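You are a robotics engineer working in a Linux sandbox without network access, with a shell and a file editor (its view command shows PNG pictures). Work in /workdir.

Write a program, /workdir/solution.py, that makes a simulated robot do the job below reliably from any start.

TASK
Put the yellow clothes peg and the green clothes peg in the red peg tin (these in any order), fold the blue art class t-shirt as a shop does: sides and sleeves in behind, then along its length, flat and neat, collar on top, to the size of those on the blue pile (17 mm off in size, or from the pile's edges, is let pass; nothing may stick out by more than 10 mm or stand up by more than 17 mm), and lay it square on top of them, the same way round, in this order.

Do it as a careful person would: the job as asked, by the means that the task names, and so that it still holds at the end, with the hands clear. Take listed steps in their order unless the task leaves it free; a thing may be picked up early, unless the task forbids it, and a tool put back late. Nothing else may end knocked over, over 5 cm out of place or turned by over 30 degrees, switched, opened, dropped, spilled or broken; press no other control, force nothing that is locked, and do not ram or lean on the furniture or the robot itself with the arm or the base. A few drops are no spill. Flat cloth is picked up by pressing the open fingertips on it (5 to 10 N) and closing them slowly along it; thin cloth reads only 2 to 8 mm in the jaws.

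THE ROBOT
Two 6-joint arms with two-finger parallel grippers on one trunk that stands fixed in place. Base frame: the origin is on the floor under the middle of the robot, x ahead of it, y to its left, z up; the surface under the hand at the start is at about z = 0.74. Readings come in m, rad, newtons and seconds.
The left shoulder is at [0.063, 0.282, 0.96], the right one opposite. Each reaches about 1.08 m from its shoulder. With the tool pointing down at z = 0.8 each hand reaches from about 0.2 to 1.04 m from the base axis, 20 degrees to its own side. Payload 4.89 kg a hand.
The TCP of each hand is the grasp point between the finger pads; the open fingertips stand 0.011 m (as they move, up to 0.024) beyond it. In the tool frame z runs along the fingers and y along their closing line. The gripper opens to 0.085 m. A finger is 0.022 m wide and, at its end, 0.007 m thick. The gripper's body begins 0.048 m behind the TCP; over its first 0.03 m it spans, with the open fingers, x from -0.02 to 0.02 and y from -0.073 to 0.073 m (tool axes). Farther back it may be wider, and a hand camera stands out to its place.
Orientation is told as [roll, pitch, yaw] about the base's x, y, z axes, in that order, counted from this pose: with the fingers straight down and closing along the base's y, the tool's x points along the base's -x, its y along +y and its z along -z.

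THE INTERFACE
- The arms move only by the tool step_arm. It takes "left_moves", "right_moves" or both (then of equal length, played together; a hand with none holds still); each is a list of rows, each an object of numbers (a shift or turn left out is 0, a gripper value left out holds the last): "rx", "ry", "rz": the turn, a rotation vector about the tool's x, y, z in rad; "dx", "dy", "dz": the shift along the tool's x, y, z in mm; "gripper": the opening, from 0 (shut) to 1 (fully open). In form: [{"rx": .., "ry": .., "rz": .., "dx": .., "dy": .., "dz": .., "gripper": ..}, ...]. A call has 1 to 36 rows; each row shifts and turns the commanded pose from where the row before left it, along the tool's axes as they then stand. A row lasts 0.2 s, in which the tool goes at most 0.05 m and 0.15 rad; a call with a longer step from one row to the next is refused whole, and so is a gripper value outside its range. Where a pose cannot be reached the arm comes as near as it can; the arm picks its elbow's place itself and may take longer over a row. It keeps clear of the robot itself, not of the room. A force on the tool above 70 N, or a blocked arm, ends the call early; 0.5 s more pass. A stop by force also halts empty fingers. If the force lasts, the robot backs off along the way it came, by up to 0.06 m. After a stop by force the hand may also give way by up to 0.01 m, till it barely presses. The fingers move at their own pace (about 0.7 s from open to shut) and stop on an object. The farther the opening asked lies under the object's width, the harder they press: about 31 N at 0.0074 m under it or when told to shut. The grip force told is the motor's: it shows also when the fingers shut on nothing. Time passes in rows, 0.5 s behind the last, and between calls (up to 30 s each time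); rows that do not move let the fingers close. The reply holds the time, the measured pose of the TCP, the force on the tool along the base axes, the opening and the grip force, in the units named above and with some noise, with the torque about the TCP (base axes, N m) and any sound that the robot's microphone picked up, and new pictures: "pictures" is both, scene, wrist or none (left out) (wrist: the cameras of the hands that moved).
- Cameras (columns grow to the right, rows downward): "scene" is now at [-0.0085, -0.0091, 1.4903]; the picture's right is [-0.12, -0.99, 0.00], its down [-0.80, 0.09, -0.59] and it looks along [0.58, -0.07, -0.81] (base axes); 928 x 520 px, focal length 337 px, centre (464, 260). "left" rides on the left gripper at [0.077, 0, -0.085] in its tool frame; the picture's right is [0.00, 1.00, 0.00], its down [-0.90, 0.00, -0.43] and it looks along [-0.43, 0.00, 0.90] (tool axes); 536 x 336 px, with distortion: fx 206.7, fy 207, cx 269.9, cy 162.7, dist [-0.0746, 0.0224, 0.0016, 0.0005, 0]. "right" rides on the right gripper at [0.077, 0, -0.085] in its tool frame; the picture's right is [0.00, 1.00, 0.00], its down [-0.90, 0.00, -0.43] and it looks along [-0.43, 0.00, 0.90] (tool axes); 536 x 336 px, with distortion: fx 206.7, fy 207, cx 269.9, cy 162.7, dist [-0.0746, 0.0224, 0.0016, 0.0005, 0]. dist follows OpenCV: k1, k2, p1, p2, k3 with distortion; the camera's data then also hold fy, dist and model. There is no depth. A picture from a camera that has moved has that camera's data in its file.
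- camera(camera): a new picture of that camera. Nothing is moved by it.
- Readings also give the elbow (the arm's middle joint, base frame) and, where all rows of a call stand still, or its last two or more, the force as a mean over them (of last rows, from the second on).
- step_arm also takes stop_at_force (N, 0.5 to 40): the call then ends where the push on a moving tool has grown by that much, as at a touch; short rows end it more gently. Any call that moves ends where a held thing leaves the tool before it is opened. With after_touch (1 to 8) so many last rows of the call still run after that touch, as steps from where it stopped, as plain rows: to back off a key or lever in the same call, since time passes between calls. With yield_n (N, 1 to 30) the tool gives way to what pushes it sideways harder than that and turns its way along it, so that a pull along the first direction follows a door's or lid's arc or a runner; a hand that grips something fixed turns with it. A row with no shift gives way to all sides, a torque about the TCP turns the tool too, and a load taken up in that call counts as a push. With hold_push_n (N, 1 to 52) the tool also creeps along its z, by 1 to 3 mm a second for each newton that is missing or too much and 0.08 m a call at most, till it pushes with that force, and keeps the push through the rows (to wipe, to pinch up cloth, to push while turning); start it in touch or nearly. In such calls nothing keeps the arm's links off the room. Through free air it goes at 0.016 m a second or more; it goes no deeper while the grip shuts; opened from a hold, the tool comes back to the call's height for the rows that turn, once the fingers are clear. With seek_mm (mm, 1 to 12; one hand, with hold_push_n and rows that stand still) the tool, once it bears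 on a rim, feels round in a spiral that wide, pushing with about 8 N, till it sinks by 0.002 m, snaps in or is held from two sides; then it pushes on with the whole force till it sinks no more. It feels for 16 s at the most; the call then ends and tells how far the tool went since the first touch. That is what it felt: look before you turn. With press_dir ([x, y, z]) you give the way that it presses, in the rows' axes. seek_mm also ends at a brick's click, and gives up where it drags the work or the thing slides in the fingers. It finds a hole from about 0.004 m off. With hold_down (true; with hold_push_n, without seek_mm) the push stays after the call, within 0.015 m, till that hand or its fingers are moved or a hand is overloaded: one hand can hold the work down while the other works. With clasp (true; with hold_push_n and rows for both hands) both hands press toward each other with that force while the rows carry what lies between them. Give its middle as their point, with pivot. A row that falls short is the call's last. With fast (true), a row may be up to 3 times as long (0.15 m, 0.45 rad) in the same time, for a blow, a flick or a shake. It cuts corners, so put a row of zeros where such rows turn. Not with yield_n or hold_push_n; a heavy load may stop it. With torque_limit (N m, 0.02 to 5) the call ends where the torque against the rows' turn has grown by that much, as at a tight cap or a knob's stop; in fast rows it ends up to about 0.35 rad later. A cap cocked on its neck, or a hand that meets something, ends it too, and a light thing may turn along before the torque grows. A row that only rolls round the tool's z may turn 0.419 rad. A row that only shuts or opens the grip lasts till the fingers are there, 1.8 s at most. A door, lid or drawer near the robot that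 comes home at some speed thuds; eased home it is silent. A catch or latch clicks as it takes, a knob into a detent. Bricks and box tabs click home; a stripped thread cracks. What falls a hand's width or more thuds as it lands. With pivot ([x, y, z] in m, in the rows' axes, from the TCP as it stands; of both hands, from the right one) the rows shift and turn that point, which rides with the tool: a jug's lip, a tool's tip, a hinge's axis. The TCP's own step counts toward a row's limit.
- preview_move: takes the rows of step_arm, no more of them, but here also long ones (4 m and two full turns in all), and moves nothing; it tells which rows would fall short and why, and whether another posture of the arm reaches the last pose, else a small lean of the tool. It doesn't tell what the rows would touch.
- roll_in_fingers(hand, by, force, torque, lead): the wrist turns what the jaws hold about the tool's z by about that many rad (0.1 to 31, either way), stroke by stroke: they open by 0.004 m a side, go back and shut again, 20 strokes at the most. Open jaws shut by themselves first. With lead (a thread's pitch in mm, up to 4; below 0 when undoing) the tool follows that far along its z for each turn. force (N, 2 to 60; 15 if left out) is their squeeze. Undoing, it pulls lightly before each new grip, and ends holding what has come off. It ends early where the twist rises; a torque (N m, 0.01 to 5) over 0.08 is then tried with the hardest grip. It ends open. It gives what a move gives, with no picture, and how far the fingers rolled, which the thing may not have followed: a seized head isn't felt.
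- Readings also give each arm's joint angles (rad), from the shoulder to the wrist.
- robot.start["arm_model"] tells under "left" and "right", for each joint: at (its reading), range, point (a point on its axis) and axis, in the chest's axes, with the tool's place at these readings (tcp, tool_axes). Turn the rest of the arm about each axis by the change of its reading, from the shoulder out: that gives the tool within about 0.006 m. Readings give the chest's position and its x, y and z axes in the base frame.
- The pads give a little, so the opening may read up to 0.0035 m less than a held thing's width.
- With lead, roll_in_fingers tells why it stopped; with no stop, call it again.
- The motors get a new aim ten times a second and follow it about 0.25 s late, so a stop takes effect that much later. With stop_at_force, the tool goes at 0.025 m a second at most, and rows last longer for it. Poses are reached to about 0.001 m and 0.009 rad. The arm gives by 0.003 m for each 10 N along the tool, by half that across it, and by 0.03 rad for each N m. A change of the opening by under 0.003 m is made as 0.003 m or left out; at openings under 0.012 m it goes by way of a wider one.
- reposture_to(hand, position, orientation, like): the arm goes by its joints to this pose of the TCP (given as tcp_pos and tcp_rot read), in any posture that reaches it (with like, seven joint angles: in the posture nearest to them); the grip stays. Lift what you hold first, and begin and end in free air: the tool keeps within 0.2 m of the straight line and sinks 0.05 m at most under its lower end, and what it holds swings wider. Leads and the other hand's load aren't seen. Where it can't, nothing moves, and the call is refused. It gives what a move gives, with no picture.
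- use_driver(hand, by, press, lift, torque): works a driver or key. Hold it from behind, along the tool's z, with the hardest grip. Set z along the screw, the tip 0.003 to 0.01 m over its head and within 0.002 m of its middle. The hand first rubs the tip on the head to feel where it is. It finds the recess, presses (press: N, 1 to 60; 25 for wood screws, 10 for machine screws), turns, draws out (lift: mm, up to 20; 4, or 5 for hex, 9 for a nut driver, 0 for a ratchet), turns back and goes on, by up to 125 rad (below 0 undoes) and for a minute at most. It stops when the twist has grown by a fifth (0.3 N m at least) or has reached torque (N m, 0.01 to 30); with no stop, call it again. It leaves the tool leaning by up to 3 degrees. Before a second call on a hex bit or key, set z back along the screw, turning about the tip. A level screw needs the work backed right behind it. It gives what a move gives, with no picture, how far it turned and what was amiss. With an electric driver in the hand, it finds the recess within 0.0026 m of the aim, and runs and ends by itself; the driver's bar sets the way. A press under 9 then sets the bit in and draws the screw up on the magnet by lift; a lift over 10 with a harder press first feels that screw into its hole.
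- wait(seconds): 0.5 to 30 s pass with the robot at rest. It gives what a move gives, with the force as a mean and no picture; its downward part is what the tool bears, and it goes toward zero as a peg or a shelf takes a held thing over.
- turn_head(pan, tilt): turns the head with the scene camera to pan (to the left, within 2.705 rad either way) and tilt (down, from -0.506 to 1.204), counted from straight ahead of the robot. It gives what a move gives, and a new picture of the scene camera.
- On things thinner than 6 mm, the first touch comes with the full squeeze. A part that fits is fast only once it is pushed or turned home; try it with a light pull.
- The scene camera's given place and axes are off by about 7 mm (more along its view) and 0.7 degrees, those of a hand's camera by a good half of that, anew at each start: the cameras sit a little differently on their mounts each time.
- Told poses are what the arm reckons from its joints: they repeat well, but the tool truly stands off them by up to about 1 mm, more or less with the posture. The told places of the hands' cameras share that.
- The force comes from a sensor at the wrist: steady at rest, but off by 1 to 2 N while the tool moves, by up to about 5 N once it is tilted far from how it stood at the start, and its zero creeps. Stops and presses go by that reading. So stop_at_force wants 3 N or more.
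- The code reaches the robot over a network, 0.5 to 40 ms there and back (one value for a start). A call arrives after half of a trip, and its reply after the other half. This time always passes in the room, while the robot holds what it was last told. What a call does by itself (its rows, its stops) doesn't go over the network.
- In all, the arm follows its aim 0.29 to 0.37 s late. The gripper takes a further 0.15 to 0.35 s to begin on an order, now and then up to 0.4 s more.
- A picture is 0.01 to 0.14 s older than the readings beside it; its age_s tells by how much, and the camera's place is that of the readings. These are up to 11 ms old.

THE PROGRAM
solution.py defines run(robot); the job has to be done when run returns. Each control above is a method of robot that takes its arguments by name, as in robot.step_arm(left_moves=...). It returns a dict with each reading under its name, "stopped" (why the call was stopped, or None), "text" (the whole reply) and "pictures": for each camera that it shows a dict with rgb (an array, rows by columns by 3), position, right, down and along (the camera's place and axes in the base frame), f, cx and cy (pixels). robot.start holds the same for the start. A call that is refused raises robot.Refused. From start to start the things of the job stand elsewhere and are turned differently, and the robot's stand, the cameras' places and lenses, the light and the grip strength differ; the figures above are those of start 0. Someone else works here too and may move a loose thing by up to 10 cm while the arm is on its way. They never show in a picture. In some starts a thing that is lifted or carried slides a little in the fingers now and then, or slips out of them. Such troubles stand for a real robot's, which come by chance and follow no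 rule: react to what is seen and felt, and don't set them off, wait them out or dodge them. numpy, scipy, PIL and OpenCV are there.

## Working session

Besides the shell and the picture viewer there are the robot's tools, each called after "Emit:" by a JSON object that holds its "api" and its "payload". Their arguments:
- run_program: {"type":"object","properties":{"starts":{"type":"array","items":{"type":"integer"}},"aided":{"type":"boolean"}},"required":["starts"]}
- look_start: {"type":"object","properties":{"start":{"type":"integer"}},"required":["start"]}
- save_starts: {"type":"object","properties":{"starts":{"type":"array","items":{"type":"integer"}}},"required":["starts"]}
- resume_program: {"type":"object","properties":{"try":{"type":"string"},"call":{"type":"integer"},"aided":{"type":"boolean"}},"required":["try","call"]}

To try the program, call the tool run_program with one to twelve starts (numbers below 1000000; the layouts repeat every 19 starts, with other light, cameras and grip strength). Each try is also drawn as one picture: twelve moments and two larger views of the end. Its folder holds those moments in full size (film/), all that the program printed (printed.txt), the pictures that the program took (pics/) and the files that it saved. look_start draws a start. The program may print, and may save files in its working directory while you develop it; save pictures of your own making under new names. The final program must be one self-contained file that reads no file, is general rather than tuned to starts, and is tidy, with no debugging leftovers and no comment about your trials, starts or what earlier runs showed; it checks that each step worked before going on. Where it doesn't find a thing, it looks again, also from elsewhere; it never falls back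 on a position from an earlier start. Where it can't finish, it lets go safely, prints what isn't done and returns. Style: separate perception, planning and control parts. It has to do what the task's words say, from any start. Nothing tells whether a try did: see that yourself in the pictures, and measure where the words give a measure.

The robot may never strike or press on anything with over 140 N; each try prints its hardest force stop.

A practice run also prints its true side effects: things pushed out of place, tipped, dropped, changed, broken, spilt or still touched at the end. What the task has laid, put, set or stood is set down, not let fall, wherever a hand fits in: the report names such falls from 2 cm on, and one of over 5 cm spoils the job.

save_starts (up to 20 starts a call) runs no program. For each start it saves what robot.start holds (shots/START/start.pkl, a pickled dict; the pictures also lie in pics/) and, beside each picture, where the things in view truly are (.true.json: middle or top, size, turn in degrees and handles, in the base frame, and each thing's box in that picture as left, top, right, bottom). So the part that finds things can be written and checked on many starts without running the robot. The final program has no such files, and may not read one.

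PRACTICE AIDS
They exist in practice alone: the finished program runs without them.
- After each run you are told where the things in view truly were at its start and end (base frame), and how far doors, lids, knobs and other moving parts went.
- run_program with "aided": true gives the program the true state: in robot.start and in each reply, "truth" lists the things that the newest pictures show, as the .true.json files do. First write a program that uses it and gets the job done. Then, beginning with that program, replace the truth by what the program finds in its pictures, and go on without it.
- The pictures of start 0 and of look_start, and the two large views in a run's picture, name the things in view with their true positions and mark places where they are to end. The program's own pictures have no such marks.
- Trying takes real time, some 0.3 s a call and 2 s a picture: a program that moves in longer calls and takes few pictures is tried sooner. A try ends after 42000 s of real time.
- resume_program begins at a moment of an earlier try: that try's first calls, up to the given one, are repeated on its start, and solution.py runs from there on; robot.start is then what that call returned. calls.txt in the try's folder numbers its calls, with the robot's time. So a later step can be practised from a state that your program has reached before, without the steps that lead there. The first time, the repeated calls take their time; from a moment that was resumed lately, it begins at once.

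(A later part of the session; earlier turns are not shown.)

```bash
cd /workdir && cat src/2_perception.py
```

```text
# ======================================================================================
# Perception
# ======================================================================================

# Hue range (degrees) and least saturation of the colours that matter.
COLOURS = {"blue": (185, 230, 0.25), "yellow": (38, 65, 0.42), "green": (67, 120, 0.33), "red": (-20, 20, 0.45)}
WORK_AREA = Place((0.75, 0.0, TABLE), 0.0, 0.95, 1.5)
CLOTH = 0.004
PEG_LENGTH, PEG_HEIGHT = 0.08, 0.016
TIN_LENGTH, TIN_WIDTH, TIN_HEIGHT, TIN_FLOOR = 0.12, 0.07, 0.035, 0.004

# Rough outlines (ahead, left) to search for; the true sizes are measured afterwards.
HALF_SHIRT = [(-0.22, 0.165), (0.04, 0.165), (0.03, 0.205), (0.125, 0.255), (0.19, 0.145), (0.22, 0.05)]
HALF_PILE = [(-0.115, 0.095), (0.115, 0.095)]


class Shirt(namedtuple("Shirt", "body sleeves")):
    """The open shirt: the place of its body, and how far its sleeves reach to each side."""

    def places(self):
        body = self.body
        return [body, Place(body.at(0.25 * body.length), body.heading, 0.45 * body.length, 2 * self.sleeves)]


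class View:
    """A picture with its camera, which `mount` shifts and turns from where it is said to be."""

    def __init__(self, picture, mount=np.zeros(6)):
        told = np.array([picture[axis] for axis in ("right", "down", "along")], float).T
        self.picture = picture
        self.position = np.array(picture["position"], float) + told @ mount[:3]
        self.axes = told @ rotation(mount[3:])
        self.lens = np.array([[picture["f"], 0, picture["cx"]], [0, picture.get("fy", picture["f"]), picture["cy"]], [0, 0, 1]], float)
        self.distortion = np.array(picture.get("dist", np.zeros(5)), float)
        self.rgb = np.asarray(picture["rgb"])

    def project(self, points):
        """Pixels of points; those that the camera cannot see land outside the picture."""
        x, y, z = np.moveaxis((points - self.position) @ self.axes, -1, 0)
        x, y = x / np.maximum(z, 1e-6), y / np.maximum(z, 1e-6)
        r2 = np.minimum(x * x + y * y, 9.0)
        k1, k2, p1, p2, k3 = self.distortion
        gain = 1 + r2 * (k1 + r2 * (k2 + r2 * k3))
        bent = np.stack([x * gain + 2 * p1 * x * y + p2 * (r2 + 2 * x * x),
                         y * gain + 2 * p2 * x * y + p1 * (r2 + 2 * y * y)], -1)
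        return np.where((r2 < 9.0)[..., None], bent * self.lens.diagonal()[:2] + self.lens[:2, 2], -10.0)

    def lift(self, pixels, height):
        """The points at a given height that these pixels show."""
        flat = cv2.undistortPoints(np.asarray(pixels, float).reshape(-1, 1, 2), self.lens, self.distortion)[:, 0]
        rays = np.c_[flat, np.ones(len(flat))] @ self.axes.T
        return self.position + rays * ((height - self.position[2]) / rays[:, 2:])

    def sample(self, image, grid, outside=0.0):
        pixels = self.project(grid).astype(np.float32)
        return cv2.remap(image.astype(np.float32), pixels, None, cv2.INTER_LINEAR, borderValue=outside)

    def mask(self, colour):
        low, high, least = COLOURS[colour]
        hue, saturation, value = cv2.split(cv2.cvtColor(self.rgb.astype(np.float32) / 255, cv2.COLOR_RGB2HSV))
        return ((hue - low) % 360 < high - low) & (saturation > least) & (value > 0.12)

    def unhidden(self, image):
        """A hand camera's image, not a number where the hand's own fingers may show."""
        rows, columns = np.indices(image.shape)
        below = rows - 0.53 * image.shape[0]
        fingers = (below > 0) & (abs(columns - self.lens[0, 2]) < 0.235 * image.shape[1] + below / 2)
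        return np.where(fingers, np.nan, image)

    def grey(self):
        return self.unhidden(self.rgb.mean(axis=2))

    def blueness(self):
        red, blue = self.rgb[..., 0].astype(float), self.rgb[..., 2].astype(float)
        return self.unhidden((blue - red) / (blue + red + 20))


def chart(place, cell):
    """A grid of points over a place: rows run along its length, columns across."""
    ahead, left = (np.arange(-size / 2, size / 2, cell) for size in (place.length, place.width))
    return place.at(ahead[:, None], left[None, :])


def patches(view, colour, height, cell=0.002):
    """The connected patches of a colour, each as its points and its area, largest first."""
    grid = chart(Place((*WORK_AREA.middle[:2], height), 0.0, WORK_AREA.length, WORK_AREA.width), cell)
    mask = (view.sample(view.mask(colour), grid) > 0.4).astype(np.uint8)
    mask = cv2.morphologyEx(mask, cv2.MORPH_CLOSE, np.ones((3, 3), np.uint8))
    count, labels, stats, _ = cv2.connectedComponentsWithStats(mask)
    order = sorted(range(1, count), key=lambda label: -stats[label, cv2.CC_STAT_AREA])[:8]
    return [(grid[labels == label], stats[label, cv2.CC_STAT_AREA] * cell ** 2) for label in order]


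def bounds(points, heading):
    """The rectangle of that heading round some points."""
    first = Place(points[0], heading)
    ahead, left = first.local(points)
    middle = first.at((ahead.max() + ahead.min()) / 2, (left.max() + left.min()) / 2)
    return Place(middle, heading, np.ptp(ahead), np.ptp(left))


def find_peg(view, colour, height=TABLE + 0.7 * PEG_HEIGHT):
    """The patch of that colour with the shape of a peg, or None."""
    for points, area in patches(view, colour, height):
        if area > 4e-4:
            peg = bounds(points, heading_of(np.linalg.eigh(np.cov(points[:, :2].T))[1][:, 1]))
            if 0.65 < peg.length / PEG_LENGTH < 1.45 and peg.width < 0.05:
                return peg
    return None


def peg_in_tin(view, colour, tin, cell=0.001):
    """The middle of what shows of a peg that lies wholly within the tin, or None."""
    grid = chart(Place((*tin.middle[:2], TABLE + PEG_HEIGHT), tin.heading, tin.length + 0.03, tin.width + 0.03), cell)
    mask = (view.sample(view.mask(colour), grid) > 0.5).astype(np.uint8)
    points = grid[cv2.morphologyEx(mask, cv2.MORPH_OPEN, np.ones((4, 4), np.uint8)) > 0]
    inside = tin.distance(points) < 0
    return points[inside].mean(0) if inside.sum() * cell ** 2 > 1.5e-4 and inside.mean() > 0.9 else None


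def find_tin(view):
    """The rim of the red tin, or None.  What lies in it or before it may cut it into parts."""
    parts = [points for points, area in patches(view, "red", TABLE + TIN_HEIGHT) if area > 5e-4]
    if not parts:
        return None
    points = np.vstack([part for part in parts if np.linalg.norm(part.mean(0) - parts[0].mean(0)) < 0.07])
    _, (first, second), angle = cv2.minAreaRect(points[:, :2].astype(np.float32) * 1000)
    tin = bounds(points, deg(angle if first > second else angle + 90))
    return tin if 0.8 < tin.length / TIN_LENGTH < 1.4 and 0.75 < tin.width / TIN_WIDTH < 1.7 else None


def tin_is_there(view, tin):
    """Whether the end of the tin that a hand above it can see is still in its place."""
    end = np.sign(tin.local(view.position)[0])
    along, across = end * np.linspace(0.025, 0.045, 5), np.linspace(-0.018, 0.018, 5)

    def red_share(margin, up):
        points = np.array([tin.at(along, tin.width / 2 + margin), tin.at(along, -tin.width / 2 - margin),
                           tin.at(end * (tin.length / 2 + 1.6 * margin), across, up)])
        return (view.sample(view.mask("red"), points) > 0.5).mean(axis=1)

    return red_share(-0.007, 0.0).min() > 0.5 and red_share(0.007, -TIN_HEIGHT).max() < 0.5


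def match_outline(mask, grid, half_outline, cell):
    """Where a symmetric outline fits a charted mask best, with its polygon there, or None."""
    half = np.array(half_outline)
    outline = np.vstack([half, half[::-1] * (1, -1)])
    reach = int(np.linalg.norm(outline, axis=1).max() / cell) + 6
    padded = np.pad(mask.astype(np.float32), reach)
    best = (0.7, None)
    for heading in deg(np.arange(-42, 43, 3)):
        corners = Place((0, 0, 0), heading).at(*outline.T)[:, 1::-1] / cell + reach
        shape = cv2.fillPoly(np.zeros((2 * reach + 1,) * 2, np.float32), [corners.round().astype(np.int32)], 1.0)
        border = cv2.dilate(shape, np.ones((9, 9), np.uint8)) - shape
        scores = cv2.matchTemplate(padded, (shape - border) / shape.sum(), cv2.TM_CCORR)
        if scores.max() > best[0]:
            spot = grid[np.unravel_index(scores.argmax(), scores.shape)]
            best = (scores.max(), Place(spot, heading, np.ptp(half[:, 0]), 2 * half[0, 1]))
    return best[1] and (best[1], best[1].at(*outline.T))


def find_shirts(view, area=WORK_AREA, cell=0.005):
    """Roughly where the open shirt and the pile lie; None for one that does not show."""
    grid = chart(area, cell)
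    mask = (view.sample(view.mask("blue"), grid) > 0.5).astype(np.uint8)
    mask = cv2.morphologyEx(mask, cv2.MORPH_CLOSE, np.ones((3, 3), np.uint8))
    cv2.drawContours(mask, cv2.findContours(mask, cv2.RETR_EXTERNAL, cv2.CHAIN_APPROX_SIMPLE)[0], -1, 1, -1)
    shirt = match_outline(mask, grid, HALF_SHIRT, cell)
    if shirt:
        cv2.fillPoly(mask, [((shirt[1] - grid[0, 0])[:, 1::-1] / cell).round().astype(np.int32)], 0)
    pile = match_outline(mask, grid, HALF_PILE, cell)
    if pile:
        top = view.lift(view.project(pile[0].middle), TABLE + 0.025)[0]
        pile = Place(top, pile[0].heading, pile[0].length, pile[0].width)
    return shirt and shirt[0], pile


def edge_points(views, guesses, outward, search):
    """Where blue cloth gives way to the table, looking outward from within `search` of guesses."""
    cell, span = 0.001, 5
    steps = np.arange(-search - span * cell, search + span * cell, cell)
    found = []
    for view in views:
        profiles = view.sample(view.blueness(), guesses[:, None] + steps[:, None] * outward, np.nan)
        for guess, profile in zip(guesses, profiles):
            means = np.convolve(profile, np.ones(span) / span, "valid")
            inner, outer = means[:-span], means[span:]
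            drop = np.where((inner > 0.17) & (outer < 0.6 * inner) & (outer > -0.15), inner - outer, 0.0)
            if drop.max() > 0.1:
                peak = np.flatnonzero(drop > 0.7 * drop.max())
                peak = peak[peak < peak[0] + 2 * span]
                found.append(guess + (np.average(steps[peak + span], weights=drop[peak]) - cell / 2) * outward)
    return np.array(found).reshape(-1, 3)


def measure_cloth(views, guess, search, sides_until=0.38):
    """The rectangle of a cloth with its collar ahead, from its near edge and sides, or None.

    The sides count up to `sides_until` of the length beyond the middle."""
    place = guess
    for search in (search, 0.018):
        along = np.linspace(-0.42, sides_until, 20) * place.length
        across = np.linspace(-0.38, 0.38, 20) * place.width
        edges = (edge_points(views, place.at(-place.length / 2, across), -place.ahead, search),
                 edge_points(views, place.at(along, place.width / 2), place.left, search),
                 edge_points(views, place.at(along, -place.width / 2), -place.left, search))
        if min(map(len, edges)) < 6:
            return None

        def offsets(heading):
            trial = Place(place.middle, heading)
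            return trial.local(edges[0])[0], trial.local(edges[1])[1], trial.local(edges[2])[1]

        def scatter(heading):
            return sum(np.minimum(abs(part - np.median(part)), 0.008).sum() for part in offsets(heading))

        heading = min(place.heading + deg(np.arange(-9, 9, 0.2)), key=scatter)
        near, left, right = map(np.median, offsets(heading))
        middle = Place(place.middle, heading).at(near + place.length / 2, (left + right) / 2)
        place = Place(middle, heading, place.length, left - right)
    collar = edge_points(views, place.at(place.length / 2, np.linspace(-0.075, 0.075, 50)), place.ahead, 0.035)
    if len(collar) < 15:
        return None
    length = np.percentile(place.local(collar)[0], 97) + place.length / 2
    return Place(place.at((length - place.length) / 2), place.heading, length, place.width)


def measure_shirt(views, guess):
    """The open shirt's body and the span of its sleeves, or None."""
    body = measure_cloth(views, guess, 0.07, sides_until=0.02)
    if body is None:
        return None
    along = np.linspace(0.17, 0.32, 30) * body.length
    cuffs = np.vstack([edge_points(views, body.at(along, sign * 0.74 * body.width), sign * body.left, 0.035)
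                       for sign in (1, -1)])
    if len(cuffs) < 10:
        return None
    return Shirt(body, np.percentile(abs(body.local(cuffs)[1]), 96))


def shirt_is_there(view, body):
    """Whether the left corner of the shirt's hem is still in its place."""
    hem = edge_points([view], body.at(-body.length / 2, np.linspace(-0.2, 0.45, 20) * body.width), -body.ahead, 0.008)
    side = edge_points([view], body.at(np.linspace(-0.48, -0.3, 20) * body.length, body.width / 2), body.left, 0.008)
    return min(len(hem), len(side)) >= 6


def measure_height(views, place):
    """The height at which two views of a patterned top agree best."""
    def likeness(height):
        grid = chart(Place((*place.middle[:2], height), place.heading, 0.11, 0.11), 0.0015)
        first, second = (view.sample(view.grey(), grid, np.nan) for view in views)
        seen = np.isfinite(first + second)
        return np.corrcoef(first[seen], second[seen])[0, 1] if seen.mean() > 0.5 else -1.0

    return max(np.arange(TABLE + 0.01, TABLE + 0.12, 0.001), key=likeness)


def measure_pile(views, guess):
    """The top of the pile from two views, or None.

    Its folds are rounded, so the outline that shows lies below the print and a little within
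    the full size, and the collar stands a little above the print."""
    guess = find_shirts(views[0], Place((*guess.middle[:2], TABLE), 0.0, 0.42, 0.42))[1] or guess
    level = measure_height(views, guess)
    pile = measure_cloth(views, guess.shifted(up=level - 0.009 - guess.middle[2]), 0.035)
    return pile and Place((*pile.middle[:2], level + 0.006), pile.heading, pile.length + 0.007, pile.width + 0.008)


def track_pattern(views, place, cell=0.001, patch=9, search=16):
    """The pixels in each view of marks on a level pattern that all the views show."""
    grid = chart(place, cell)
    charts = [np.nan_to_num(view.sample(view.grey(), grid, np.nan)) for view in views]
    wide = patch + search
    shown = np.pad(np.all(np.array(charts) > 0, axis=0)[1:-1, 1:-1], 1).astype(np.uint8)
    inner = cv2.erode(shown, np.ones((2 * wide + 1,) * 2, np.uint8))
    marks = cv2.goodFeaturesToTrack(charts[0], 80, 0.03, 8, mask=inner, blockSize=5)
    tracks = []
    for column, row in [] if marks is None else marks[:, 0].astype(int):
        template = charts[0][row - patch:row + patch + 1, column - patch:column + patch + 1]
        track = []
        for view, image in zip(views, charts):
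            scores = cv2.matchTemplate(image[row - wide:row + wide + 1, column - wide:column + wide + 1],
                                       template, cv2.TM_CCOEFF_NORMED)
            weights = np.maximum(scores - scores.max() + 0.08, 0)
            cells = np.argwhere(weights > 0)
            if scores.max() > 0.8 and np.ptp(cells, axis=0).max() < 8:
                ahead, left = (np.average(cells, axis=0, weights=weights[weights > 0]) - search) * cell
                track.append(view.project(grid[row, column] + ahead * place.ahead + left * place.left))
        if len(track) == len(views):
            tracks.append(track)
    return np.array(tracks)


def calibrate(pictures, pattern):
    """The offset of a hand camera on its mount that makes its pictures of a pattern agree."""
    tracks = track_pattern([View(picture) for picture in pictures], pattern)
    if len(tracks) < 10:
        return np.zeros(6)
    usual = np.array([0.004] * 3 + [0.006] * 3)

    def misfit(scaled):
        points = np.array([View(picture, scaled * usual).lift(tracks[:, index], pattern.middle[2])
                           for index, picture in enumerate(pictures)])
        return np.r_[(points - points.mean(0))[..., :2].ravel() / 0.0006, scaled]

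    scaled = least_squares(misfit, np.zeros(6), loss="soft_l1").x
    return scaled * usual if abs(scaled).max() < 4 else np.zeros(6)
```

```bash
cd /workdir && ls dev && cat dev/build.sh dev/m_full.py dev/spy.py dev/mkvar.py dev/mkres.py dev/tips.py dev/edit.py dev/dry.py; ls runs | tail -15
```

```text
base.py
build.sh
dry.py
e1.py
e10.py
e11.py
e2.py
e3.py
e4.py
e5.py
e6.py
e7.py
e8.py
e9.py
edit.py
fake.py
h2.py
harness.py
keys.py
kin.py
layouts.py
lib.py
m_full.py
m_pegs.py
m_res.py
m_var.py
mkkeys.py
mkres.py
mkvar.py
mont.py
one.py
plan.py
pland.py
r_pinch.py
rep.py
rep2.py
skew.py
spy.py
sum.py
tips.py
viz.py
#!/bin/bash
cd /workdir
if [ -z "$1" ]; then cat src/*.py > solution.py; else cat src/*.py dev/spy.py "$@" > solution.py; fi
python -c "import ast;ast.parse(open('solution.py').read())" && wc -l solution.py
def main(robot):
    wrap(Job, "move_cloth", lambda r, job, *a: rel("moved", true_place("pile")))
    def pat_flat(job):
        inspect(job, "laid")
        for height in (0.012,):
            path = patting_path(job.pile, height)
            job.arms.travel(raised(path[0], 0.06, 0.03)); job.arms.move(path); rel("pat", true_place("pile"))
        inspect(job, "end")
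    Job.pat_flat = pat_flat
    real_run(robot)


# ---------------- dev spy
import builtins, sys, time, traceback
T0 = time.time(); TRUTH = {}; CALLS = [0]
def log(*a):
    with open("log.txt", "a") as f: builtins.print(*a, file=f)
def print(*a):
    log("PRINT", *a); builtins.print(*a)
def note(reply):
    for t in reply.get("truth") or []:
        key = t["name"]
        if key.startswith("folded"): key = "pile" if t["centre"][2] > 0.76 else "lower"
        TRUTH[key] = t
class Spy:
    def __init__(s, robot):
        s._r = robot; s.start = robot.start; s.Refused = robot.Refused; note(robot.start)
    def __getattr__(s, name):
        def call(**k):
            r = getattr(s._r, name)(**k); CALLS[0] += 1; note(r)
            if name == "step_arm":
                who = [f.name for f in traceback.extract_stack()[:-1] if f.name not in ("send", "play", "follow", "call", "run", "wrapped", "<module>", "main")][-2:]
                sides = [h for h in SIDES if k.get(h + "_moves")]
                log(f"  #{CALLS[0]} t={r['clock']:.1f} real={time.time()-T0:.0f}", "/".join(who), len(k[sides[0] + "_moves"]),
                    *[f"{h[0]} {r[h+'_tcp_pos']} F{r[h+'_contact_force']} w{r[h+'_grip_width']}" for h in sides], "STOP " + r["stopped"][:90] if r["stopped"] else "",
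                    *["NOTE " + l[:150] for l in r["text"].split("\n") if ("row" in l or "sound" in l or "heard" in l) and not l.startswith("stopped")])
            return r
        return call
def true_place(key):
    t = TRUTH.get(key)
    if t is None: return None
    if "own_corners" in t:
        oc = np.array(t["own_corners"]); hem = (oc[0] + oc[1]) / 2; h = heading_of(np.array(t["neck"]) - hem)
        return Place(hem + 0.224 * direction(h), h, 0.448, 0.332)
    if key == "pile": return Place((*t["centre"][:2], t["foot_top_z"][1]), deg(t["yaw"] + 90), 0.229, 0.189)
    return Place((*t["centre"][:2], t["foot_top_z"][1]), deg(t["yaw"]), *t["size"][:2])
def compare(tag, est, key):
    t = true_place(key)
    if est is None or t is None: return log("EST", tag, "none" if est is None else np.round(est.middle, 3)), 
    a, b = t.local(est.middle)
    log("EST", tag, "da %.1f db %.1f dz %.1f dh %.1f L %.1f W %.1f" % (1000 * a, 1000 * b, 1000 * (est.middle - t.middle)[2], (np.degrees(est.heading - t.heading) + 90) % 180 - 90, 1000 * est.length, 1000 * est.width))
SHIRT = "blue art class t-shirt"
def rel(tag, place):
    c = TRUTH.get(SHIRT)
    if not c: return
    f = lambda q: " ".join("(%d,%d,%d)" % (*(1000 * x for x in place.local(p)), 1000 * (p - place.middle)[2]) for p in np.array(q))
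    log("REL", tag, "corners", f(c["corners"]), "own", f(c["own_corners"]), "neck", f([c["neck"]]), "mid", f([c["centre"]]), "top %d" % (1000 * (c["top_z"] - place.middle[2])))
def wrap(owner, name, after):
    get, put = (owner.__getitem__, owner.__setitem__) if isinstance(owner, dict) else (lambda n: getattr(owner, n), lambda n, v: setattr(owner, n, v))
    original = get(name)
    def wrapped(*a, **k):
        r = original(*a, **k); after(r, *a); return r
    put(name, wrapped)
G = globals(); kind = lambda v: "wrist" if "dist" in v.picture else "scene"
wrap(G, "calibrate", lambda r, *a: log("MOUNT", np.round(r * 1000, 1)))
wrap(G, "track_pattern", lambda r, *a: log("TRACKS", len(r)))
wrap(G, "measure_shirt", lambda r, *a: (compare("shirt", r and r.body, SHIRT), log("    sleeves", r and round(r.sleeves, 4))))
wrap(G, "measure_pile", lambda r, *a: (compare("pile", r, "pile"), r and log("PILE", r.middle.round(4).tolist(), round(r.heading, 4), round(r.length, 4), round(r.width, 4))))
wrap(G, "find_tin", lambda r, v: compare("tin-" + kind(v), r, "red peg tin"))
wrap(G, "find_peg", lambda r, v, c, *a: compare(f"{c}-" + kind(v), r, c + " clothes peg"))
def in_tin(r, v, c, tin):
    t, p = TRUTH.get("red peg tin"), TRUTH.get(c + " clothes peg")
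    log("INTIN", c, r is not None, p and t and (np.round(np.array(true_place("red peg tin").local(p["centre"])) * 1000), p["centre"][2], p["yaw"], p["tilt"]))
wrap(G, "peg_in_tin", in_tin)
wrap(Job, "locate_strip", lambda r, *a: (log("STRIP", r.middle.round(4).tolist(), round(r.heading, 4), round(r.length, 4), round(r.width, 4)), rel("strip", r)))
wrap(G, "tin_is_there", lambda r, *a: log("TINTHERE", r))
wrap(G, "shirt_is_there", lambda r, *a: log("SHIRTTHERE", r))
real_run = run
def inspect(job, tag):
    pile = true_place("pile") or job.pile; arms = job.arms
    side = rotation(-deg(50) * pile.ahead) @ rotation((pile.heading - np.pi / 2) * UP) @ FINGERS_DOWN
    top = Pose(pile.at(up=0.19), rotation(pile.heading * UP) @ FINGERS_DOWN, WIDE_OPEN)
    arms.travel({"right": top, "left": Pose(pile.at(0, 0.3, 0.2), side, WIDE_OPEN)})
    arms.move([{"left": Pose(pile.at(0, 0.2, 0.055), side)}])
    import json
    for h in SIDES:
        v = arms.view(h); cv2.imwrite(f"z_{tag}_{h}.png", np.ascontiguousarray(v.rgb[:, :, ::-1]))
        p = dict(v.picture, position=v.position, right=v.axes[:, 0], down=v.axes[:, 1], along=v.axes[:, 2])
        json.dump({k: (x.tolist() if hasattr(x, "tolist") else x) for k, x in p.items() if k != "rgb"}, open(f"z_{tag}_{h}.json", "w"))
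    log("pile", pile.middle.tolist(), pile.heading); rel(tag, pile)
    arms.move([{"left": Pose(pile.at(0, 0.3, 0.2), side)}])
def run(robot):
    try: main(Spy(robot))
    except Exception: log("CRASH", traceback.format_exc()); raise
# usage: mkvar.py "{layout: {'Class.ATTR': value}}"  -> dev/m_var.py
import sys; sys.path.insert(0,'dev')
from lib import L
table={n:l['hem'][:2].round(3).tolist() for n,l in enumerate(L)}
open('dev/m_var.py','w').write(f'''HEMS = {table}
VARIANTS = {sys.argv[1]}
'''+open('dev/m_full.py').read().replace('def main(robot):\n','''def main(robot):
    hem = true_place(SHIRT).at(-0.224)[:2]
    n = min(HEMS, key=lambda n: np.linalg.norm(hem - HEMS[n]))
    log("variant", " ".join(f"{k.split('.')[-1].strip('G[]'+chr(34))[:4]}={v}" for k, v in VARIANTS.get(n, {}).items()))
    for k, v in VARIANTS.get(n, {}).items(): exec(f"{k} = {v!r}", G)
'''))
# usage: mkres.py RUNDIR body.py [P-dict]  -> solution.py resuming with job, fold, strip restored
import sys,re,subprocess
d=sys.argv[1]; T=open(f'runs/{d}/log.txt').read().split('\n')
def place(tag):
    l=[l for l in T if l.startswith(tag+' ')][-1]; v=re.findall(r'-?\d+\.\d+(?:e-?\d+)?',l); return f'Place(({",".join(v[:3])}),{",".join(v[3:])})'
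m=[[float(x)/1000 for x in re.findall(r'-?\d+\.?\d*',l)] for l in T if l.startswith('MOUNT')]
open('dev/m_res.py','w').write(f'''P = {sys.argv[3] if len(sys.argv)>3 else {}}
def restore(robot):
    job = Job(robot); job.arms.mounts = dict(zip(SIDES, np.array({m}))); job.pile = {place("PILE")}
    log("variant", " ".join(f"{{k}}={{v}}" for k, v in P.items()))
    return job, job.arms, {place("STRIP")}
'''+open(sys.argv[2]).read())
subprocess.run(['dev/build.sh','dev/m_res.py'])
import sys,glob,re,numpy as np
def P(l): return np.array(re.findall(r'\((-?\d+),(-?\d+),(-?\d+)\)',l),int)
for run in sys.argv[1:]:
  for d in sorted(glob.glob(f'runs/{run}_start*'),key=lambda d:int(d.split('start')[1])):
    T=open(d+'/log.txt').read().split('\n')
    var=[l[8:] for l in T if l.startswith('variant')]
    pin=[re.findall(r'w(0\.\d+)',l) for l in T if 'pinch_cloth' in l][1::2]
    g=lambda t:[P(l) for l in T if l.startswith('REL '+t)]
    if not g('end'): continue
    s,e=g('strip')[-1],g('end')[-1]; top=[l.split()[-1] for l in T if l.startswith(('REL laid','REL pat','REL end'))]
    W=[l.split()[-1] for l in T if l.startswith('STRIP')][-1]
    c=e[:4]; near=c[c[:,0]<0]; far=c[c[:,0]>0]
    print('%-4s'%d.split('start')[1],'%-28s'%(var[0] if var else ''),*['/'.join('%-3s'%x[3:] for x in p) for p in pin[1:]],'W',W[2:5],
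      '| tips %d,%d -> %d,%d'%(s[6,1],s[7,1],e[6,1],e[7,1]),'| hem %d,%d -> %d,%d @%d'%(s[4,1],s[5,1],e[4,1],e[5,1],e[4:6,0].mean()),
      '| near %d,%d @%d,%d far %d,%d neck %d,%d'%(near[:,1].max(),near[:,1].min(),*near[np.argsort(-near[:,1]),0][[0,-1]],far[:,1].max(),far[:,1].min(),*e[8,:2]),'top',*top)
def sub(p,pairs):
    s=open(p).read()
    for a,b in pairs:
        if isinstance(a,tuple):
            i=s.index(a[0]); j=len(s) if a[1]=='\0' else s.index(a[1],i); s=s[:i]+b+s[j:]
        else:
            assert s.count(a)==1,(a,s.count(a)); s=s.replace(a,b)
    open(p,'w').write(s)
import sys,pickle,json,time,types
import numpy as np
from scipy.spatial.transform import Rotation as Rot
import glob
S=types.ModuleType('S'); exec(''.join(open(f).read() for f in sorted(glob.glob('src/*.py'))),S.__dict__)
V=lambda *a:np.array(a,float)
exec(open('dev/layouts.py').read()); L=layouts()
class Refused(Exception): pass
class Fake:
    Refused=Refused
    def __init__(s,n,jit=None):
        s.start=pickle.load(open(f'shots/{n}/start.pkl','rb')); s.L=l=L[n%19]
        s.P={k:S.Pose(np.array(s.start[k+'_tcp_pos']),Rot.from_euler('xyz',s.start[k+'_tcp_rot']).as_matrix()@S.FINGERS_DOWN) for k in S.SIDES}
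        s.pegs={c:S.Place(l[c][0],l[c][1],0.08,0.021) for c in S.PEGS}; s.w=dict(left=.085,right=.085); s.hold={}; s.t=0; s.n=0; s.pics=0; s.out=[]; s.calls=[]
        s.tin=S.Place(V(*l['tin'][:2],0.775),-np.pi/2,.12,.07)
        if jit is not None:
            r=np.random.default_rng(jit)
            for p in s.pegs.values(): p.middle[:2]+=r.uniform([-0.06,0],[0.07,0.07]); p.__init__(p.middle,r.uniform(-3,3),.08,.021)
    def state(s):
        d=dict(s.start,text='',clock=s.t,stopped=None)
        for h in S.SIDES:
            d[h+'_tcp_pos']=s.P[h].tcp.tolist(); d[h+'_tcp_rot']=Rot.from_matrix(s.P[h].axes@S.FINGERS_DOWN).as_euler('xyz').tolist(); d[h+'_grip_width']=s.w[h]
        return d
    def step_arm(s,left_moves=None,right_moves=None,**k):
        M=dict(left=left_moves,right=right_moves); n=len(left_moves or right_moves); m=9; assert 1<=n<=36; path=[]
        for i in range(n):
            for h in S.SIDES:
                if M[h]:
                    w=M[h][i]; p,R,_=s.P[h]; d=np.array([w.get(a,0) for a in('dx','dy','dz')])/1000; r=np.array([w.get(a,0) for a in('rx','ry','rz')])
                    assert np.linalg.norm(d)<0.0495 and np.linalg.norm(r)<0.145,(d,r)
                    s.P[h]=S.Pose(p+R@d,R@Rot.from_rotvec(r).as_matrix()); tip=s.P[h].tcp+0.024*s.P[h].axes[:,2]
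                    if h in s.hold: s.pegs[s.hold[h]]=S.Place(tip,S.heading_of(s.P[h].axes[:,0]),.08,.021)
                    if 'gripper' in w:
                        s.w[h]=w['gripper']*.085; s.hold.pop(h,None)
                        if w['gripper']==0:
                            s.w[h]=0.006
                            for c,pg in s.pegs.items():
                                if np.linalg.norm(pg.middle-tip)<0.02: s.hold[h]=c; s.w[h]=0.015
            m=min(m,S.slack(s.P)); path.append(dict(s.P))
        s.n+=1; s.t+=0.2*n+0.5; s.calls.append(path)
        if m<0.0: s.out.append(f'call {s.n} {sys._getframe(4).f_code.co_name}/{sys._getframe(5).f_code.co_name} {m:.3f}')
        return s.state()
    def wait(s,seconds): s.t+=seconds; return s.state()
    def camera(s,camera): s.pics+=1; return s.state()
    def turn_head(s,**k): s.pics+=1; return s.state()
def dry(n,jit=None,verbose=True):
    f=Fake(n,jit); l=f.L; info={}
    body=S.Place(l['hem']+0.224*S.direction(l['h0'])+0.004*S.UP,l['h0'],.448,.332); pile=S.Place(l['pile'],l['hp'],.229,.189)
    S.find_shirts=lambda v:(body,pile); S.measure_shirt=lambda v,g:S.Shirt(body,.256); S.measure_pile=lambda v,g:pile
    S.find_tin=lambda v:f.tin; S.find_peg=lambda v,c,h=0:f.pegs[c]; S.calibrate=lambda p,q:np.zeros(6)
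    S.peg_in_tin=lambda v,c,t:(f.pegs[c].middle if t.distance(f.pegs[c].middle)<0 else None)
    S.tin_is_there=S.shirt_is_there=lambda *a:True
    def mc(v,g,s): info['strip']=(g.middle[:2].round(2).tolist(),round(np.degrees(g.heading))); return g
    S.measure_cloth=mc; S.print=lambda *a:info.setdefault('end',a[0][:70])
    if not hasattr(S,'rs'): S.rs=S.relay_stance
    def rs(*a):
        r=S.rs(*a); info.setdefault('relay',[]).append(r.place.middle[:2].round(2).tolist()); return r
    S.relay_stance=rs
    t=time.time(); S.run(f)
    if verbose: print(n,'t=%.0f calls %d pics %d cpu %.0f'%(f.t,f.n,f.pics,time.time()-t),info,f.out)
    return f
if __name__=='__main__':
    for n in (map(int,sys.argv[1:]) if len(sys.argv)>1 else range(19)): dry(n)
018_start5
019_start12
019_start13
019_start14
019_start16
019_start17
019_start2
019_start3
019_start4
019_start6
019_start7
019_start8
019_start9
020_start13
021_start13
```

```bash
cd /workdir && cat dev/r_pinch.py; python dev/tips.py 017 018 019 020 021; cat dev/rep2.py; grep -n "pinch" runs/020_start13/log.txt runs/021_start13/log.txt | cut -c1-220
```

```text
def main(robot):
    job, arms, strip = restore(robot)
    LengthFold.OPENING = op = P.get("op", 0.04); LengthFold.SPREAD = P.get("spread", 0.036); LengthFold.BEND = P.get("bend", 0.005); F = P.get("F", 7)
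    fold = LengthFold(strip, job.pile); poses = fold.pinch()
    arms.move([raised(poses, 0.02, op)]); arms.move([poses], 0.008)
    out = []
    both = lambda rows, f: arms.send({s: rows for s in SIDES}, hold_push_n=f)
    g = lambda ws: [{"gripper": float(w / WIDE_OPEN)} for w in ws]
    both([{}] * 3, F)
    for k in range(P.get("n", 3)):
        both(g([*np.linspace(op, 0.0135, 6)[1:], 0.0]), F)
        out.append((arms.held("left"), arms.held("right")))
        for s in SIDES: cv2.imwrite(f"z_c{k}_{s}.png", np.ascontiguousarray(np.asarray(robot.camera(camera=s)["pictures"][s]["rgb"])[:, :, ::-1]))
        both(g(np.linspace(0.0135, op, 5)), F)
        for s in SIDES: cv2.imwrite(f"z_o{k}_{s}.png", np.ascontiguousarray(np.asarray(robot.camera(camera=s)["pictures"][s]["rgb"])[:, :, ::-1]))
        rel("open", strip)
    print(P, out)
0    SPREAD=0.044 BULGE=0.011     065/035 W 181 | tips 62,-56 -> -19,-28 | hem 26,-25 -> 53,-91 @63 | near 87,-91 @-111,-96 far 104,-125 neck 110,6 top 36 29
1    SPREAD=0.05 BULGE=0.011      061/041 W 175 | tips 66,-38 -> 16,-22 | hem 27,-31 -> 53,-62 @73 | near 83,-83 @-109,-117 far 107,-98 neck 104,-9 top 38 30
3    SPREAD=0.056 BULGE=0.011     07 /067 W 174 | tips 69,-36 -> 25,0 | hem 26,-14 -> 52,-43 @76 | near 87,-90 @-112,-109 far 102,-115 neck 104,-5 top 34 29
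4    SPREAD=0.05 BULGE=0.011      067/063 W 178 | tips 62,-39 -> 23,-32 | hem 23,-18 -> 41,-42 @75 | near 88,-91 @-111,-114 far 97,-110 neck 104,-11 top 33 27
5    SPREAD=0.044 BULGE=0.016     056/064 W 168 | tips 75,-54 -> 36,-32 | hem 18,-16 -> 47,-26 @74 | near 71,-89 @-102,-104 far 103,-100 neck 103,-1 top 33 51
10   SPREAD=0.056 BULGE=0.011     076/036 W 180 | tips 64,-34 -> -11,-13 | hem 29,-24 -> 65,-65 @76 | near 85,-96 @-111,-103 far 111,-110 neck 108,-5 top 35 30
11   SPREAD=0.044 BULGE=0.016     065/065 W 173 | tips 72,-35 -> 38,-29 | hem 36,-17 -> 61,-25 @81 | near 83,-85 @-111,-108 far 107,-99 neck 109,1 top 35 28
14   SPREAD=0.05 BULGE=0.016      06 /044 W 173 | tips 69,-58 -> 29,-26 | hem 24,-12 -> 78,-49 @78 | near 83,-85 @-111,-108 far 114,-109 neck 103,2 top 35 29
15   SPREAD=0.05 BULGE=0.016      056/06  W 173 | tips 70,-64 -> 29,-21 | hem 20,-30 -> 62,-36 @77 | near 90,-82 @-113,-116 far 110,-89 neck 102,0 top 34 28
16   SPREAD=0.056 BULGE=0.016     043/043 W 169 | tips 72,-44 -> 28,-12 | hem 32,-19 -> 62,-56 @79 | near 83,-80 @-114,-111 far 122,-106 neck 106,4 top 35 29
17   SPREAD=0.056 BULGE=0.016     048/044 W 168 | tips 75,-54 -> 34,-3 | hem 17,-28 -> 35,-34 @68 | near 69,-93 @-105,-104 far 79,-81 neck 111,-10 top 33 50
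18   SPREAD=0.044 BULGE=0.011     065/065 W 178 | tips 64,-51 -> 22,-24 | hem 21,-15 -> 54,-31 @72 | near 86,-91 @-115,-117 far 113,-102 neck 103,4 top 32 29
0    CLOS=3 OPEN=0.04 MORE=4      067/06  W 174 | tips 67,-63 -> 31,-37 | hem 18,-14 -> 47,-17 @70 | near 77,-88 @-118,-113 far 101,-96 neck 108,2 top 33 30 29 29
1    CLOS=3 OPEN=0.04 MORE=16     051/065 W 175 | tips 62,-61 -> 26,-48 | hem 22,-25 -> 41,-31 @66 | near 79,-81 @-111,-108 far 96,-101 neck 106,-1 top 39 30 30 30
3    CLOS=3 OPEN=0.04 MORE=26     07 /07  W 169 | tips 74,-49 -> 46,-54 | hem 23,-20 -> 41,-4 @61 | near 77,-86 @-111,-106 far 86,-95 neck 107,-13 top 33 33 32 32
4    CLOS=6 OPEN=0.04 MORE=16     071/067 W 175 | tips 67,-58 -> 27,-48 | hem 27,-22 -> 45,-32 @74 | near 84,-89 @-112,-115 far 80,-108 neck 108,-17 top 33 30 30 30
5    CLOS=3 OPEN=0.052 MORE=4     064/068 W 172 | tips 72,-58 -> 43,-46 | hem 19,-39 -> 40,-21 @63 | near 78,-86 @-121,-117 far 93,-84 neck 93,-6 top 37 35 33 33
10   CLOS=6 OPEN=0.04 MORE=26     079/072 W 175 | tips 69,-56 -> 41,-43 | hem 22,-15 -> 63,-24 @79 | near 76,-85 @-113,-111 far 94,-95 neck 102,3 top 35 31 31 31
11   CLOS=6 OPEN=0.052 MORE=4     073/075 W 171 | tips 71,-38 -> 40,-16 | hem 17,-17 -> 33,-23 @72 | near 80,-86 @-114,-117 far 108,-94 neck 98,-5 top 35 30 30 30
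14   CLOS=6 OPEN=0.052 MORE=16    068/071 W 172 | tips 74,-58 -> 37,-62 | hem 25,-9 -> 35,-27 @70 | near 74,-82 @-116,-120 far 84,-105 neck 94,-14 top 34 30 28 28
15   CLOS=3 OPEN=0.052 MORE=16    068/072 W 170 | tips 70,-37 -> 24,-43 | hem 15,-17 -> 9,-8 @57 | near 82,-85 @-110,-119 far 93,-98 neck 94,-10 top 39 35 33 33
16   CLOS=3 OPEN=0.052 MORE=26    072/065 W 173 | tips 68,-59 -> 30,-48 | hem 19,-20 -> 18,-4 @40 | near 84,-78 @-116,-120 far 81,-99 neck 95,-14 top 40 38 38 38
17   CLOS=6 OPEN=0.052 MORE=26    068/064 W 165 | tips 74,-56 -> 24,-37 | hem 29,-38 -> 21,-1 @45 | near 76,-85 @-127,-105 far 101,-74 neck 98,2 top 40 38 37 37
18   CLOS=6 OPEN=0.04 MORE=4      073/073 W 17 | tips 71,-55 -> 37,-33 | hem 21,-18 -> 42,-35 @76 | near 83,-87 @-113,-112 far 103,-103 neck 103,-6 top 34 30 30 30
2    DRA=0.0 MORE=11              044/068 W 169 | tips 69,-65 -> 52,-36 | hem 17,-17 -> 45,-7 @77 | near 81,-83 @-109,-108 far 107,-90 neck 98,11 top 37 30 30
3    DRA=0.03 MORE=20             07 /035 W 169 | tips 77,-40 -> 15,-48 | hem 26,-10 -> 20,-71 @75 | near 76,-72 @-114,-110 far 96,-113 neck 109,0 top 36 32 32
4    DRA=0.0 MORE=20              061/067 W 178 | tips 67,-45 -> 32,-35 | hem 27,-38 -> 43,-24 @66 | near 88,-80 @-115,-109 far 100,-88 neck 101,-3 top 36 34 34
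6    DRA=0.0 MORE=20              064/08  W 172 | tips 70,-64 -> 33,-64 | hem 25,-15 -> 31,-15 @70 | near 88,-84 @-105,-114 far 75,-88 neck 106,-13 top 36 32 32
7    DRA=0.03 MORE=11             076/071 W 175 | tips 65,-57 -> 28,-38 | hem 17,-15 -> 31,-39 @73 | near 82,-85 @-116,-116 far 84,-104 neck 98,-14 top 36 29 29
8    DRA=0.03 MORE=20             08 /068 W 170 | tips 73,-37 -> 46,-28 | hem 20,-9 -> 32,-17 @79 | near 79,-81 @-114,-113 far 96,-89 neck 101,-1 top 35 29 29
9    DRA=0.06 MORE=11             071/076 W 179 | tips 55,-55 -> 19,-40 | hem 20,-29 -> 22,-26 @75 | near 86,-88 @-114,-104 far 101,-46 neck 106,2 top 47 36 36
12   DRA=0.06 MORE=20             064/064 W 171 | tips 70,-50 -> 40,-41 | hem 22,-35 -> 32,-24 @74 | near 84,-82 @-111,-102 far 97,-74 neck 105,-10 top 43 40 40
13   DRA=0.0 MORE=11              07 /033 W 170 | tips 71,-38 -> 7,-46 | hem 23,-18 -> 29,-75 @70 | near 78,-78 @-113,-106 far 96,-108 neck 108,-1 top 37 32 32
14   DRA=0.03 MORE=11             077/06  W 171 | tips 74,-31 -> 48,-38 | hem 25,-10 -> 43,-27 @83 | near 86,-82 @-107,-107 far 94,-100 neck 103,-13 top 34 30 30
16   DRA=0.06 MORE=11             068/072 W 167 | tips 75,-44 -> 52,-42 | hem 15,-17 -> 34,-25 @82 | near 83,-78 @-111,-110 far 109,-87 neck 104,11 top 32 30 30
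17   DRA=0.06 MORE=20             06 /048 W 163 | tips 77,-59 -> 47,-45 | hem 19,-37 -> 29,-21 @74 | near 79,-76 @-110,-107 far 91,-91 neck 108,-16 top 34 33 33
import sys,glob,re,os; sys.path.insert(0,'dev')
from viz import *
run=sys.argv[1]; tag=sys.argv[2] if len(sys.argv)>2 else 'end'
dirs=sorted(glob.glob(f'runs/{run}_start*'),key=lambda d:int(d.split('start')[1])); ims=[]
for d in dirs:
    if not os.path.exists(d+f'/z_{tag}_right.png'): continue
    L=open(d+'/log.txt').read().split('\n')
    pl=[l for l in L if l.startswith('pile')][0]; m=re.findall(r'-?\d+\.\d+(?:e-?\d+)?',pl); o=(float(m[0]),float(m[1])); hp=float(m[3])
    im=top(load(d+f'/z_{tag}_right.png'),o,hp,-0.15,0.15,-0.14,0.14,0.795,0.0008,0)[:375,:350].copy()
    f=lambda a,b:(int((0.14-b)/0.0008),int((0.15-a)/0.0008))
    cv2.rectangle(im,f(0.1145,0.0945),f(-0.1145,-0.0945),(0,255,255),1)
    var=[l[8:] for l in L if l.startswith('variant')]
    cv2.putText(im,d.split('start')[1]+' '+(var[0][:44] if var else ''),(3,14),0,0.42,(0,0,255),1)
    s=cv2.imread(d+f'/z_{tag}_left.png')[70:220,95:445][::-1,::-1]
    ims.append(np.vstack([im,cv2.resize(s,(350,150),interpolation=cv2.INTER_CUBIC)]))
n=min(len(ims),5 if len(ims)<=10 else 6)
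while len(ims)%n: ims.append(np.zeros_like(ims[0]))
cv2.imwrite('view/a.png',np.vstack([np.hstack(ims[i:i+n]) for i in range(0,len(ims),n)]))
```

```bash
cd /workdir && cat dev/skew.py; python dev/skew.py 018 019; python dev/rep2.py 019 end
```

```text
import sys,glob,re,numpy as np
def P(l): return np.array(re.findall(r'\((-?\d+),(-?\d+),(-?\d+)\)',l),int)
for run in sys.argv[1:]:
  for d in sorted(glob.glob(f'runs/{run}_start*'),key=lambda d:int(d.split('start')[1])):
    T=open(d+'/log.txt').read().split('\n')
    var=[l[8:] for l in T if l.startswith('variant')]
    g=lambda t:[P(l) for l in T if l.startswith('REL '+t)]
    if not g('end'): continue
    s,h,m,e=g('strip')[-1],g('moved')[-2],g('moved')[-1],g('end')[-1]
    def ends(c):
        c=c[:4]; o=np.argsort(c[:,0]); return tuple(sorted(c[o[:2],1])[::-1])+tuple(sorted(c[o[2:],1])[::-1])
    pe=[l for l in T if l.startswith('EST pile')][-1].split()
    print('%-3s'%d.split('start')[1],var[0][7:],'| strip hem %d,%d sh %d,%d'%ends(s),'neck',s[8,1],'mid',s[9,1],'| hang hem %d,%d sh %d,%d'%ends(h),'neck',h[8,1],'mid',h[9,1],'| laid neck',m[8,1],e[8,1],'mid',e[9,1],'| pile',pe[3],pe[5],pe[9])
0   OPEN=0.04 MORE=4 | strip hem 86,-85 sh 83,-77 neck 0 mid -1 | hang hem 64,-86 sh 87,-89 neck -3 mid 0 | laid neck 0 2 mid 0 | pile -0.7 2.1 -0.0
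1   OPEN=0.04 MORE=16 | strip hem 90,-85 sh 87,-86 neck 0 mid 0 | hang hem 72,-60 sh 71,-77 neck 2 mid 1 | laid neck -4 -1 mid -2 | pile -0.1 0.3 0.2
3   OPEN=0.04 MORE=26 | strip hem 86,-90 sh 83,-76 neck -11 mid 0 | hang hem 74,-76 sh 83,-63 neck -7 mid 3 | laid neck -16 -13 mid -2 | pile -1.6 -0.3 1.0
4   OPEN=0.04 MORE=16 | strip hem 91,-87 sh 87,-80 neck -3 mid 0 | hang hem 88,-67 sh 84,-87 neck 2 mid 0 | laid neck -17 -17 mid -4 | pile -0.7 -0.2 0.2
5   OPEN=0.052 MORE=4 | strip hem 89,-97 sh 87,-59 neck -11 mid 1 | hang hem 78,-85 sh 95,-65 neck -1 mid 5 | laid neck -6 -6 mid 1 | pile -0.4 -0.7 0.2
10  OPEN=0.04 MORE=26 | strip hem 86,-86 sh 89,-85 neck 0 mid -1 | hang hem 78,-79 sh 72,-69 neck 1 mid 0 | laid neck 0 3 mid 0 | pile 0.0 1.0 -0.0
11  OPEN=0.052 MORE=4 | strip hem 90,-85 sh 88,-81 neck -1 mid 1 | hang hem 77,-81 sh 106,-83 neck 0 mid 5 | laid neck -3 -5 mid 2 | pile 1.6 -0.3 0.6
14  OPEN=0.052 MORE=16 | strip hem 87,-86 sh 87,-82 neck -2 mid 0 | hang hem 74,-74 sh 67,-68 neck 3 mid 2 | laid neck -12 -14 mid -6 | pile -0.9 1.5 1.2
15  OPEN=0.052 MORE=16 | strip hem 89,-86 sh 83,-84 neck 0 mid 1 | hang hem 62,-82 sh 72,-66 neck -4 mid 1 | laid neck -12 -10 mid -1 | pile 0.8 0.8 0.2
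16  OPEN=0.052 MORE=26 | strip hem 87,-87 sh 87,-86 neck -4 mid 0 | hang hem 0,-81 sh 68,-67 neck -11 mid 1 | laid neck -10 -14 mid 0 | pile 0.3 1.0 -0.0
17  OPEN=0.052 MORE=26 | strip hem 83,-96 sh 85,-61 neck -13 mid 0 | hang hem 65,-73 sh 54,-56 neck -8 mid 1 | laid neck -1 2 mid 4 | pile -0.8 1.1 0.4
18  OPEN=0.04 MORE=4 | strip hem 83,-88 sh 87,-80 neck 0 mid 1 | hang hem 80,-58 sh 92,-92 neck -1 mid 2 | laid neck -5 -6 mid 0 | pile -1.4 0.3 -0.0
2    MORE=11 | strip hem 87,-85 sh 79,-86 neck 2 mid 0 | hang hem 76,-80 sh 86,-83 neck 8 mid 4 | laid neck 12 11 mid 5 | pile 0.1 -0.1 -0.0
3   3 MORE=20 | strip hem 89,-85 sh 88,-80 neck -1 mid 0 | hang hem 61,-66 sh 76,-78 neck 3 mid 0 | laid neck 0 0 mid -4 | pile -1.3 -0.1 0.8
4    MORE=20 | strip hem 93,-96 sh 88,-58 neck -7 mid 2 | hang hem 79,-17 sh 64,-72 neck 0 mid 2 | laid neck -4 -3 mid 5 | pile -1.3 0.2 -0.2
6    MORE=20 | strip hem 89,-84 sh 89,-73 neck 3 mid 1 | hang hem 77,-28 sh 50,-64 neck 1 mid 1 | laid neck -12 -13 mid 0 | pile 0.1 -0.9 -0.2
7   3 MORE=11 | strip hem 88,-85 sh 76,-87 neck -1 mid 0 | hang hem 93,-54 sh 85,-89 neck -2 mid 4 | laid neck -6 -14 mid -1 | pile -1.1 -0.1 -0.0
8   3 MORE=20 | strip hem 89,-84 sh 53,-80 neck -1 mid 0 | hang hem 77,-78 sh 74,-82 neck -6 mid 2 | laid neck -4 -1 mid 3 | pile 0.1 -0.1 -0.2
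9   6 MORE=11 | strip hem 87,-89 sh 90,-55 neck -8 mid 0 | hang hem 92,-21 sh -33,-85 neck -7 mid 2 | laid neck 0 2 mid 2 | pile -2.0 1.3 0.4
12  6 MORE=20 | strip hem 92,-93 sh 88,-61 neck -11 mid 3 | hang hem 84,-3 sh 65,-72 neck 2 mid 8 | laid neck -13 -10 mid 3 | pile -0.3 -0.7 0.8
13   MORE=11 | strip hem 87,-89 sh 80,-61 neck -13 mid 0 | hang hem 79,-76 sh 88,-84 neck 0 mid -1 | laid neck -4 -1 mid -4 | pile 0.3 1.7 0.2
14  3 MORE=11 | strip hem 88,-86 sh 84,-82 neck -6 mid -1 | hang hem 87,-65 sh 78,-74 neck -2 mid 6 | laid neck -11 -13 mid 0 | pile -0.7 1.5 0.8
16  6 MORE=11 | strip hem 86,-88 sh 77,-79 neck 0 mid 0 | hang hem 82,-60 sh 91,-74 neck 5 mid 3 | laid neck 15 11 mid 5 | pile 0.8 0.8 -0.0
17  6 MORE=20 | strip hem 85,-95 sh 82,-59 neck -12 mid 0 | hang hem 75,-19 sh 72,-63 neck -7 mid 6 | laid neck -15 -16 mid 1 | pile -0.8 1.2 0.6
```

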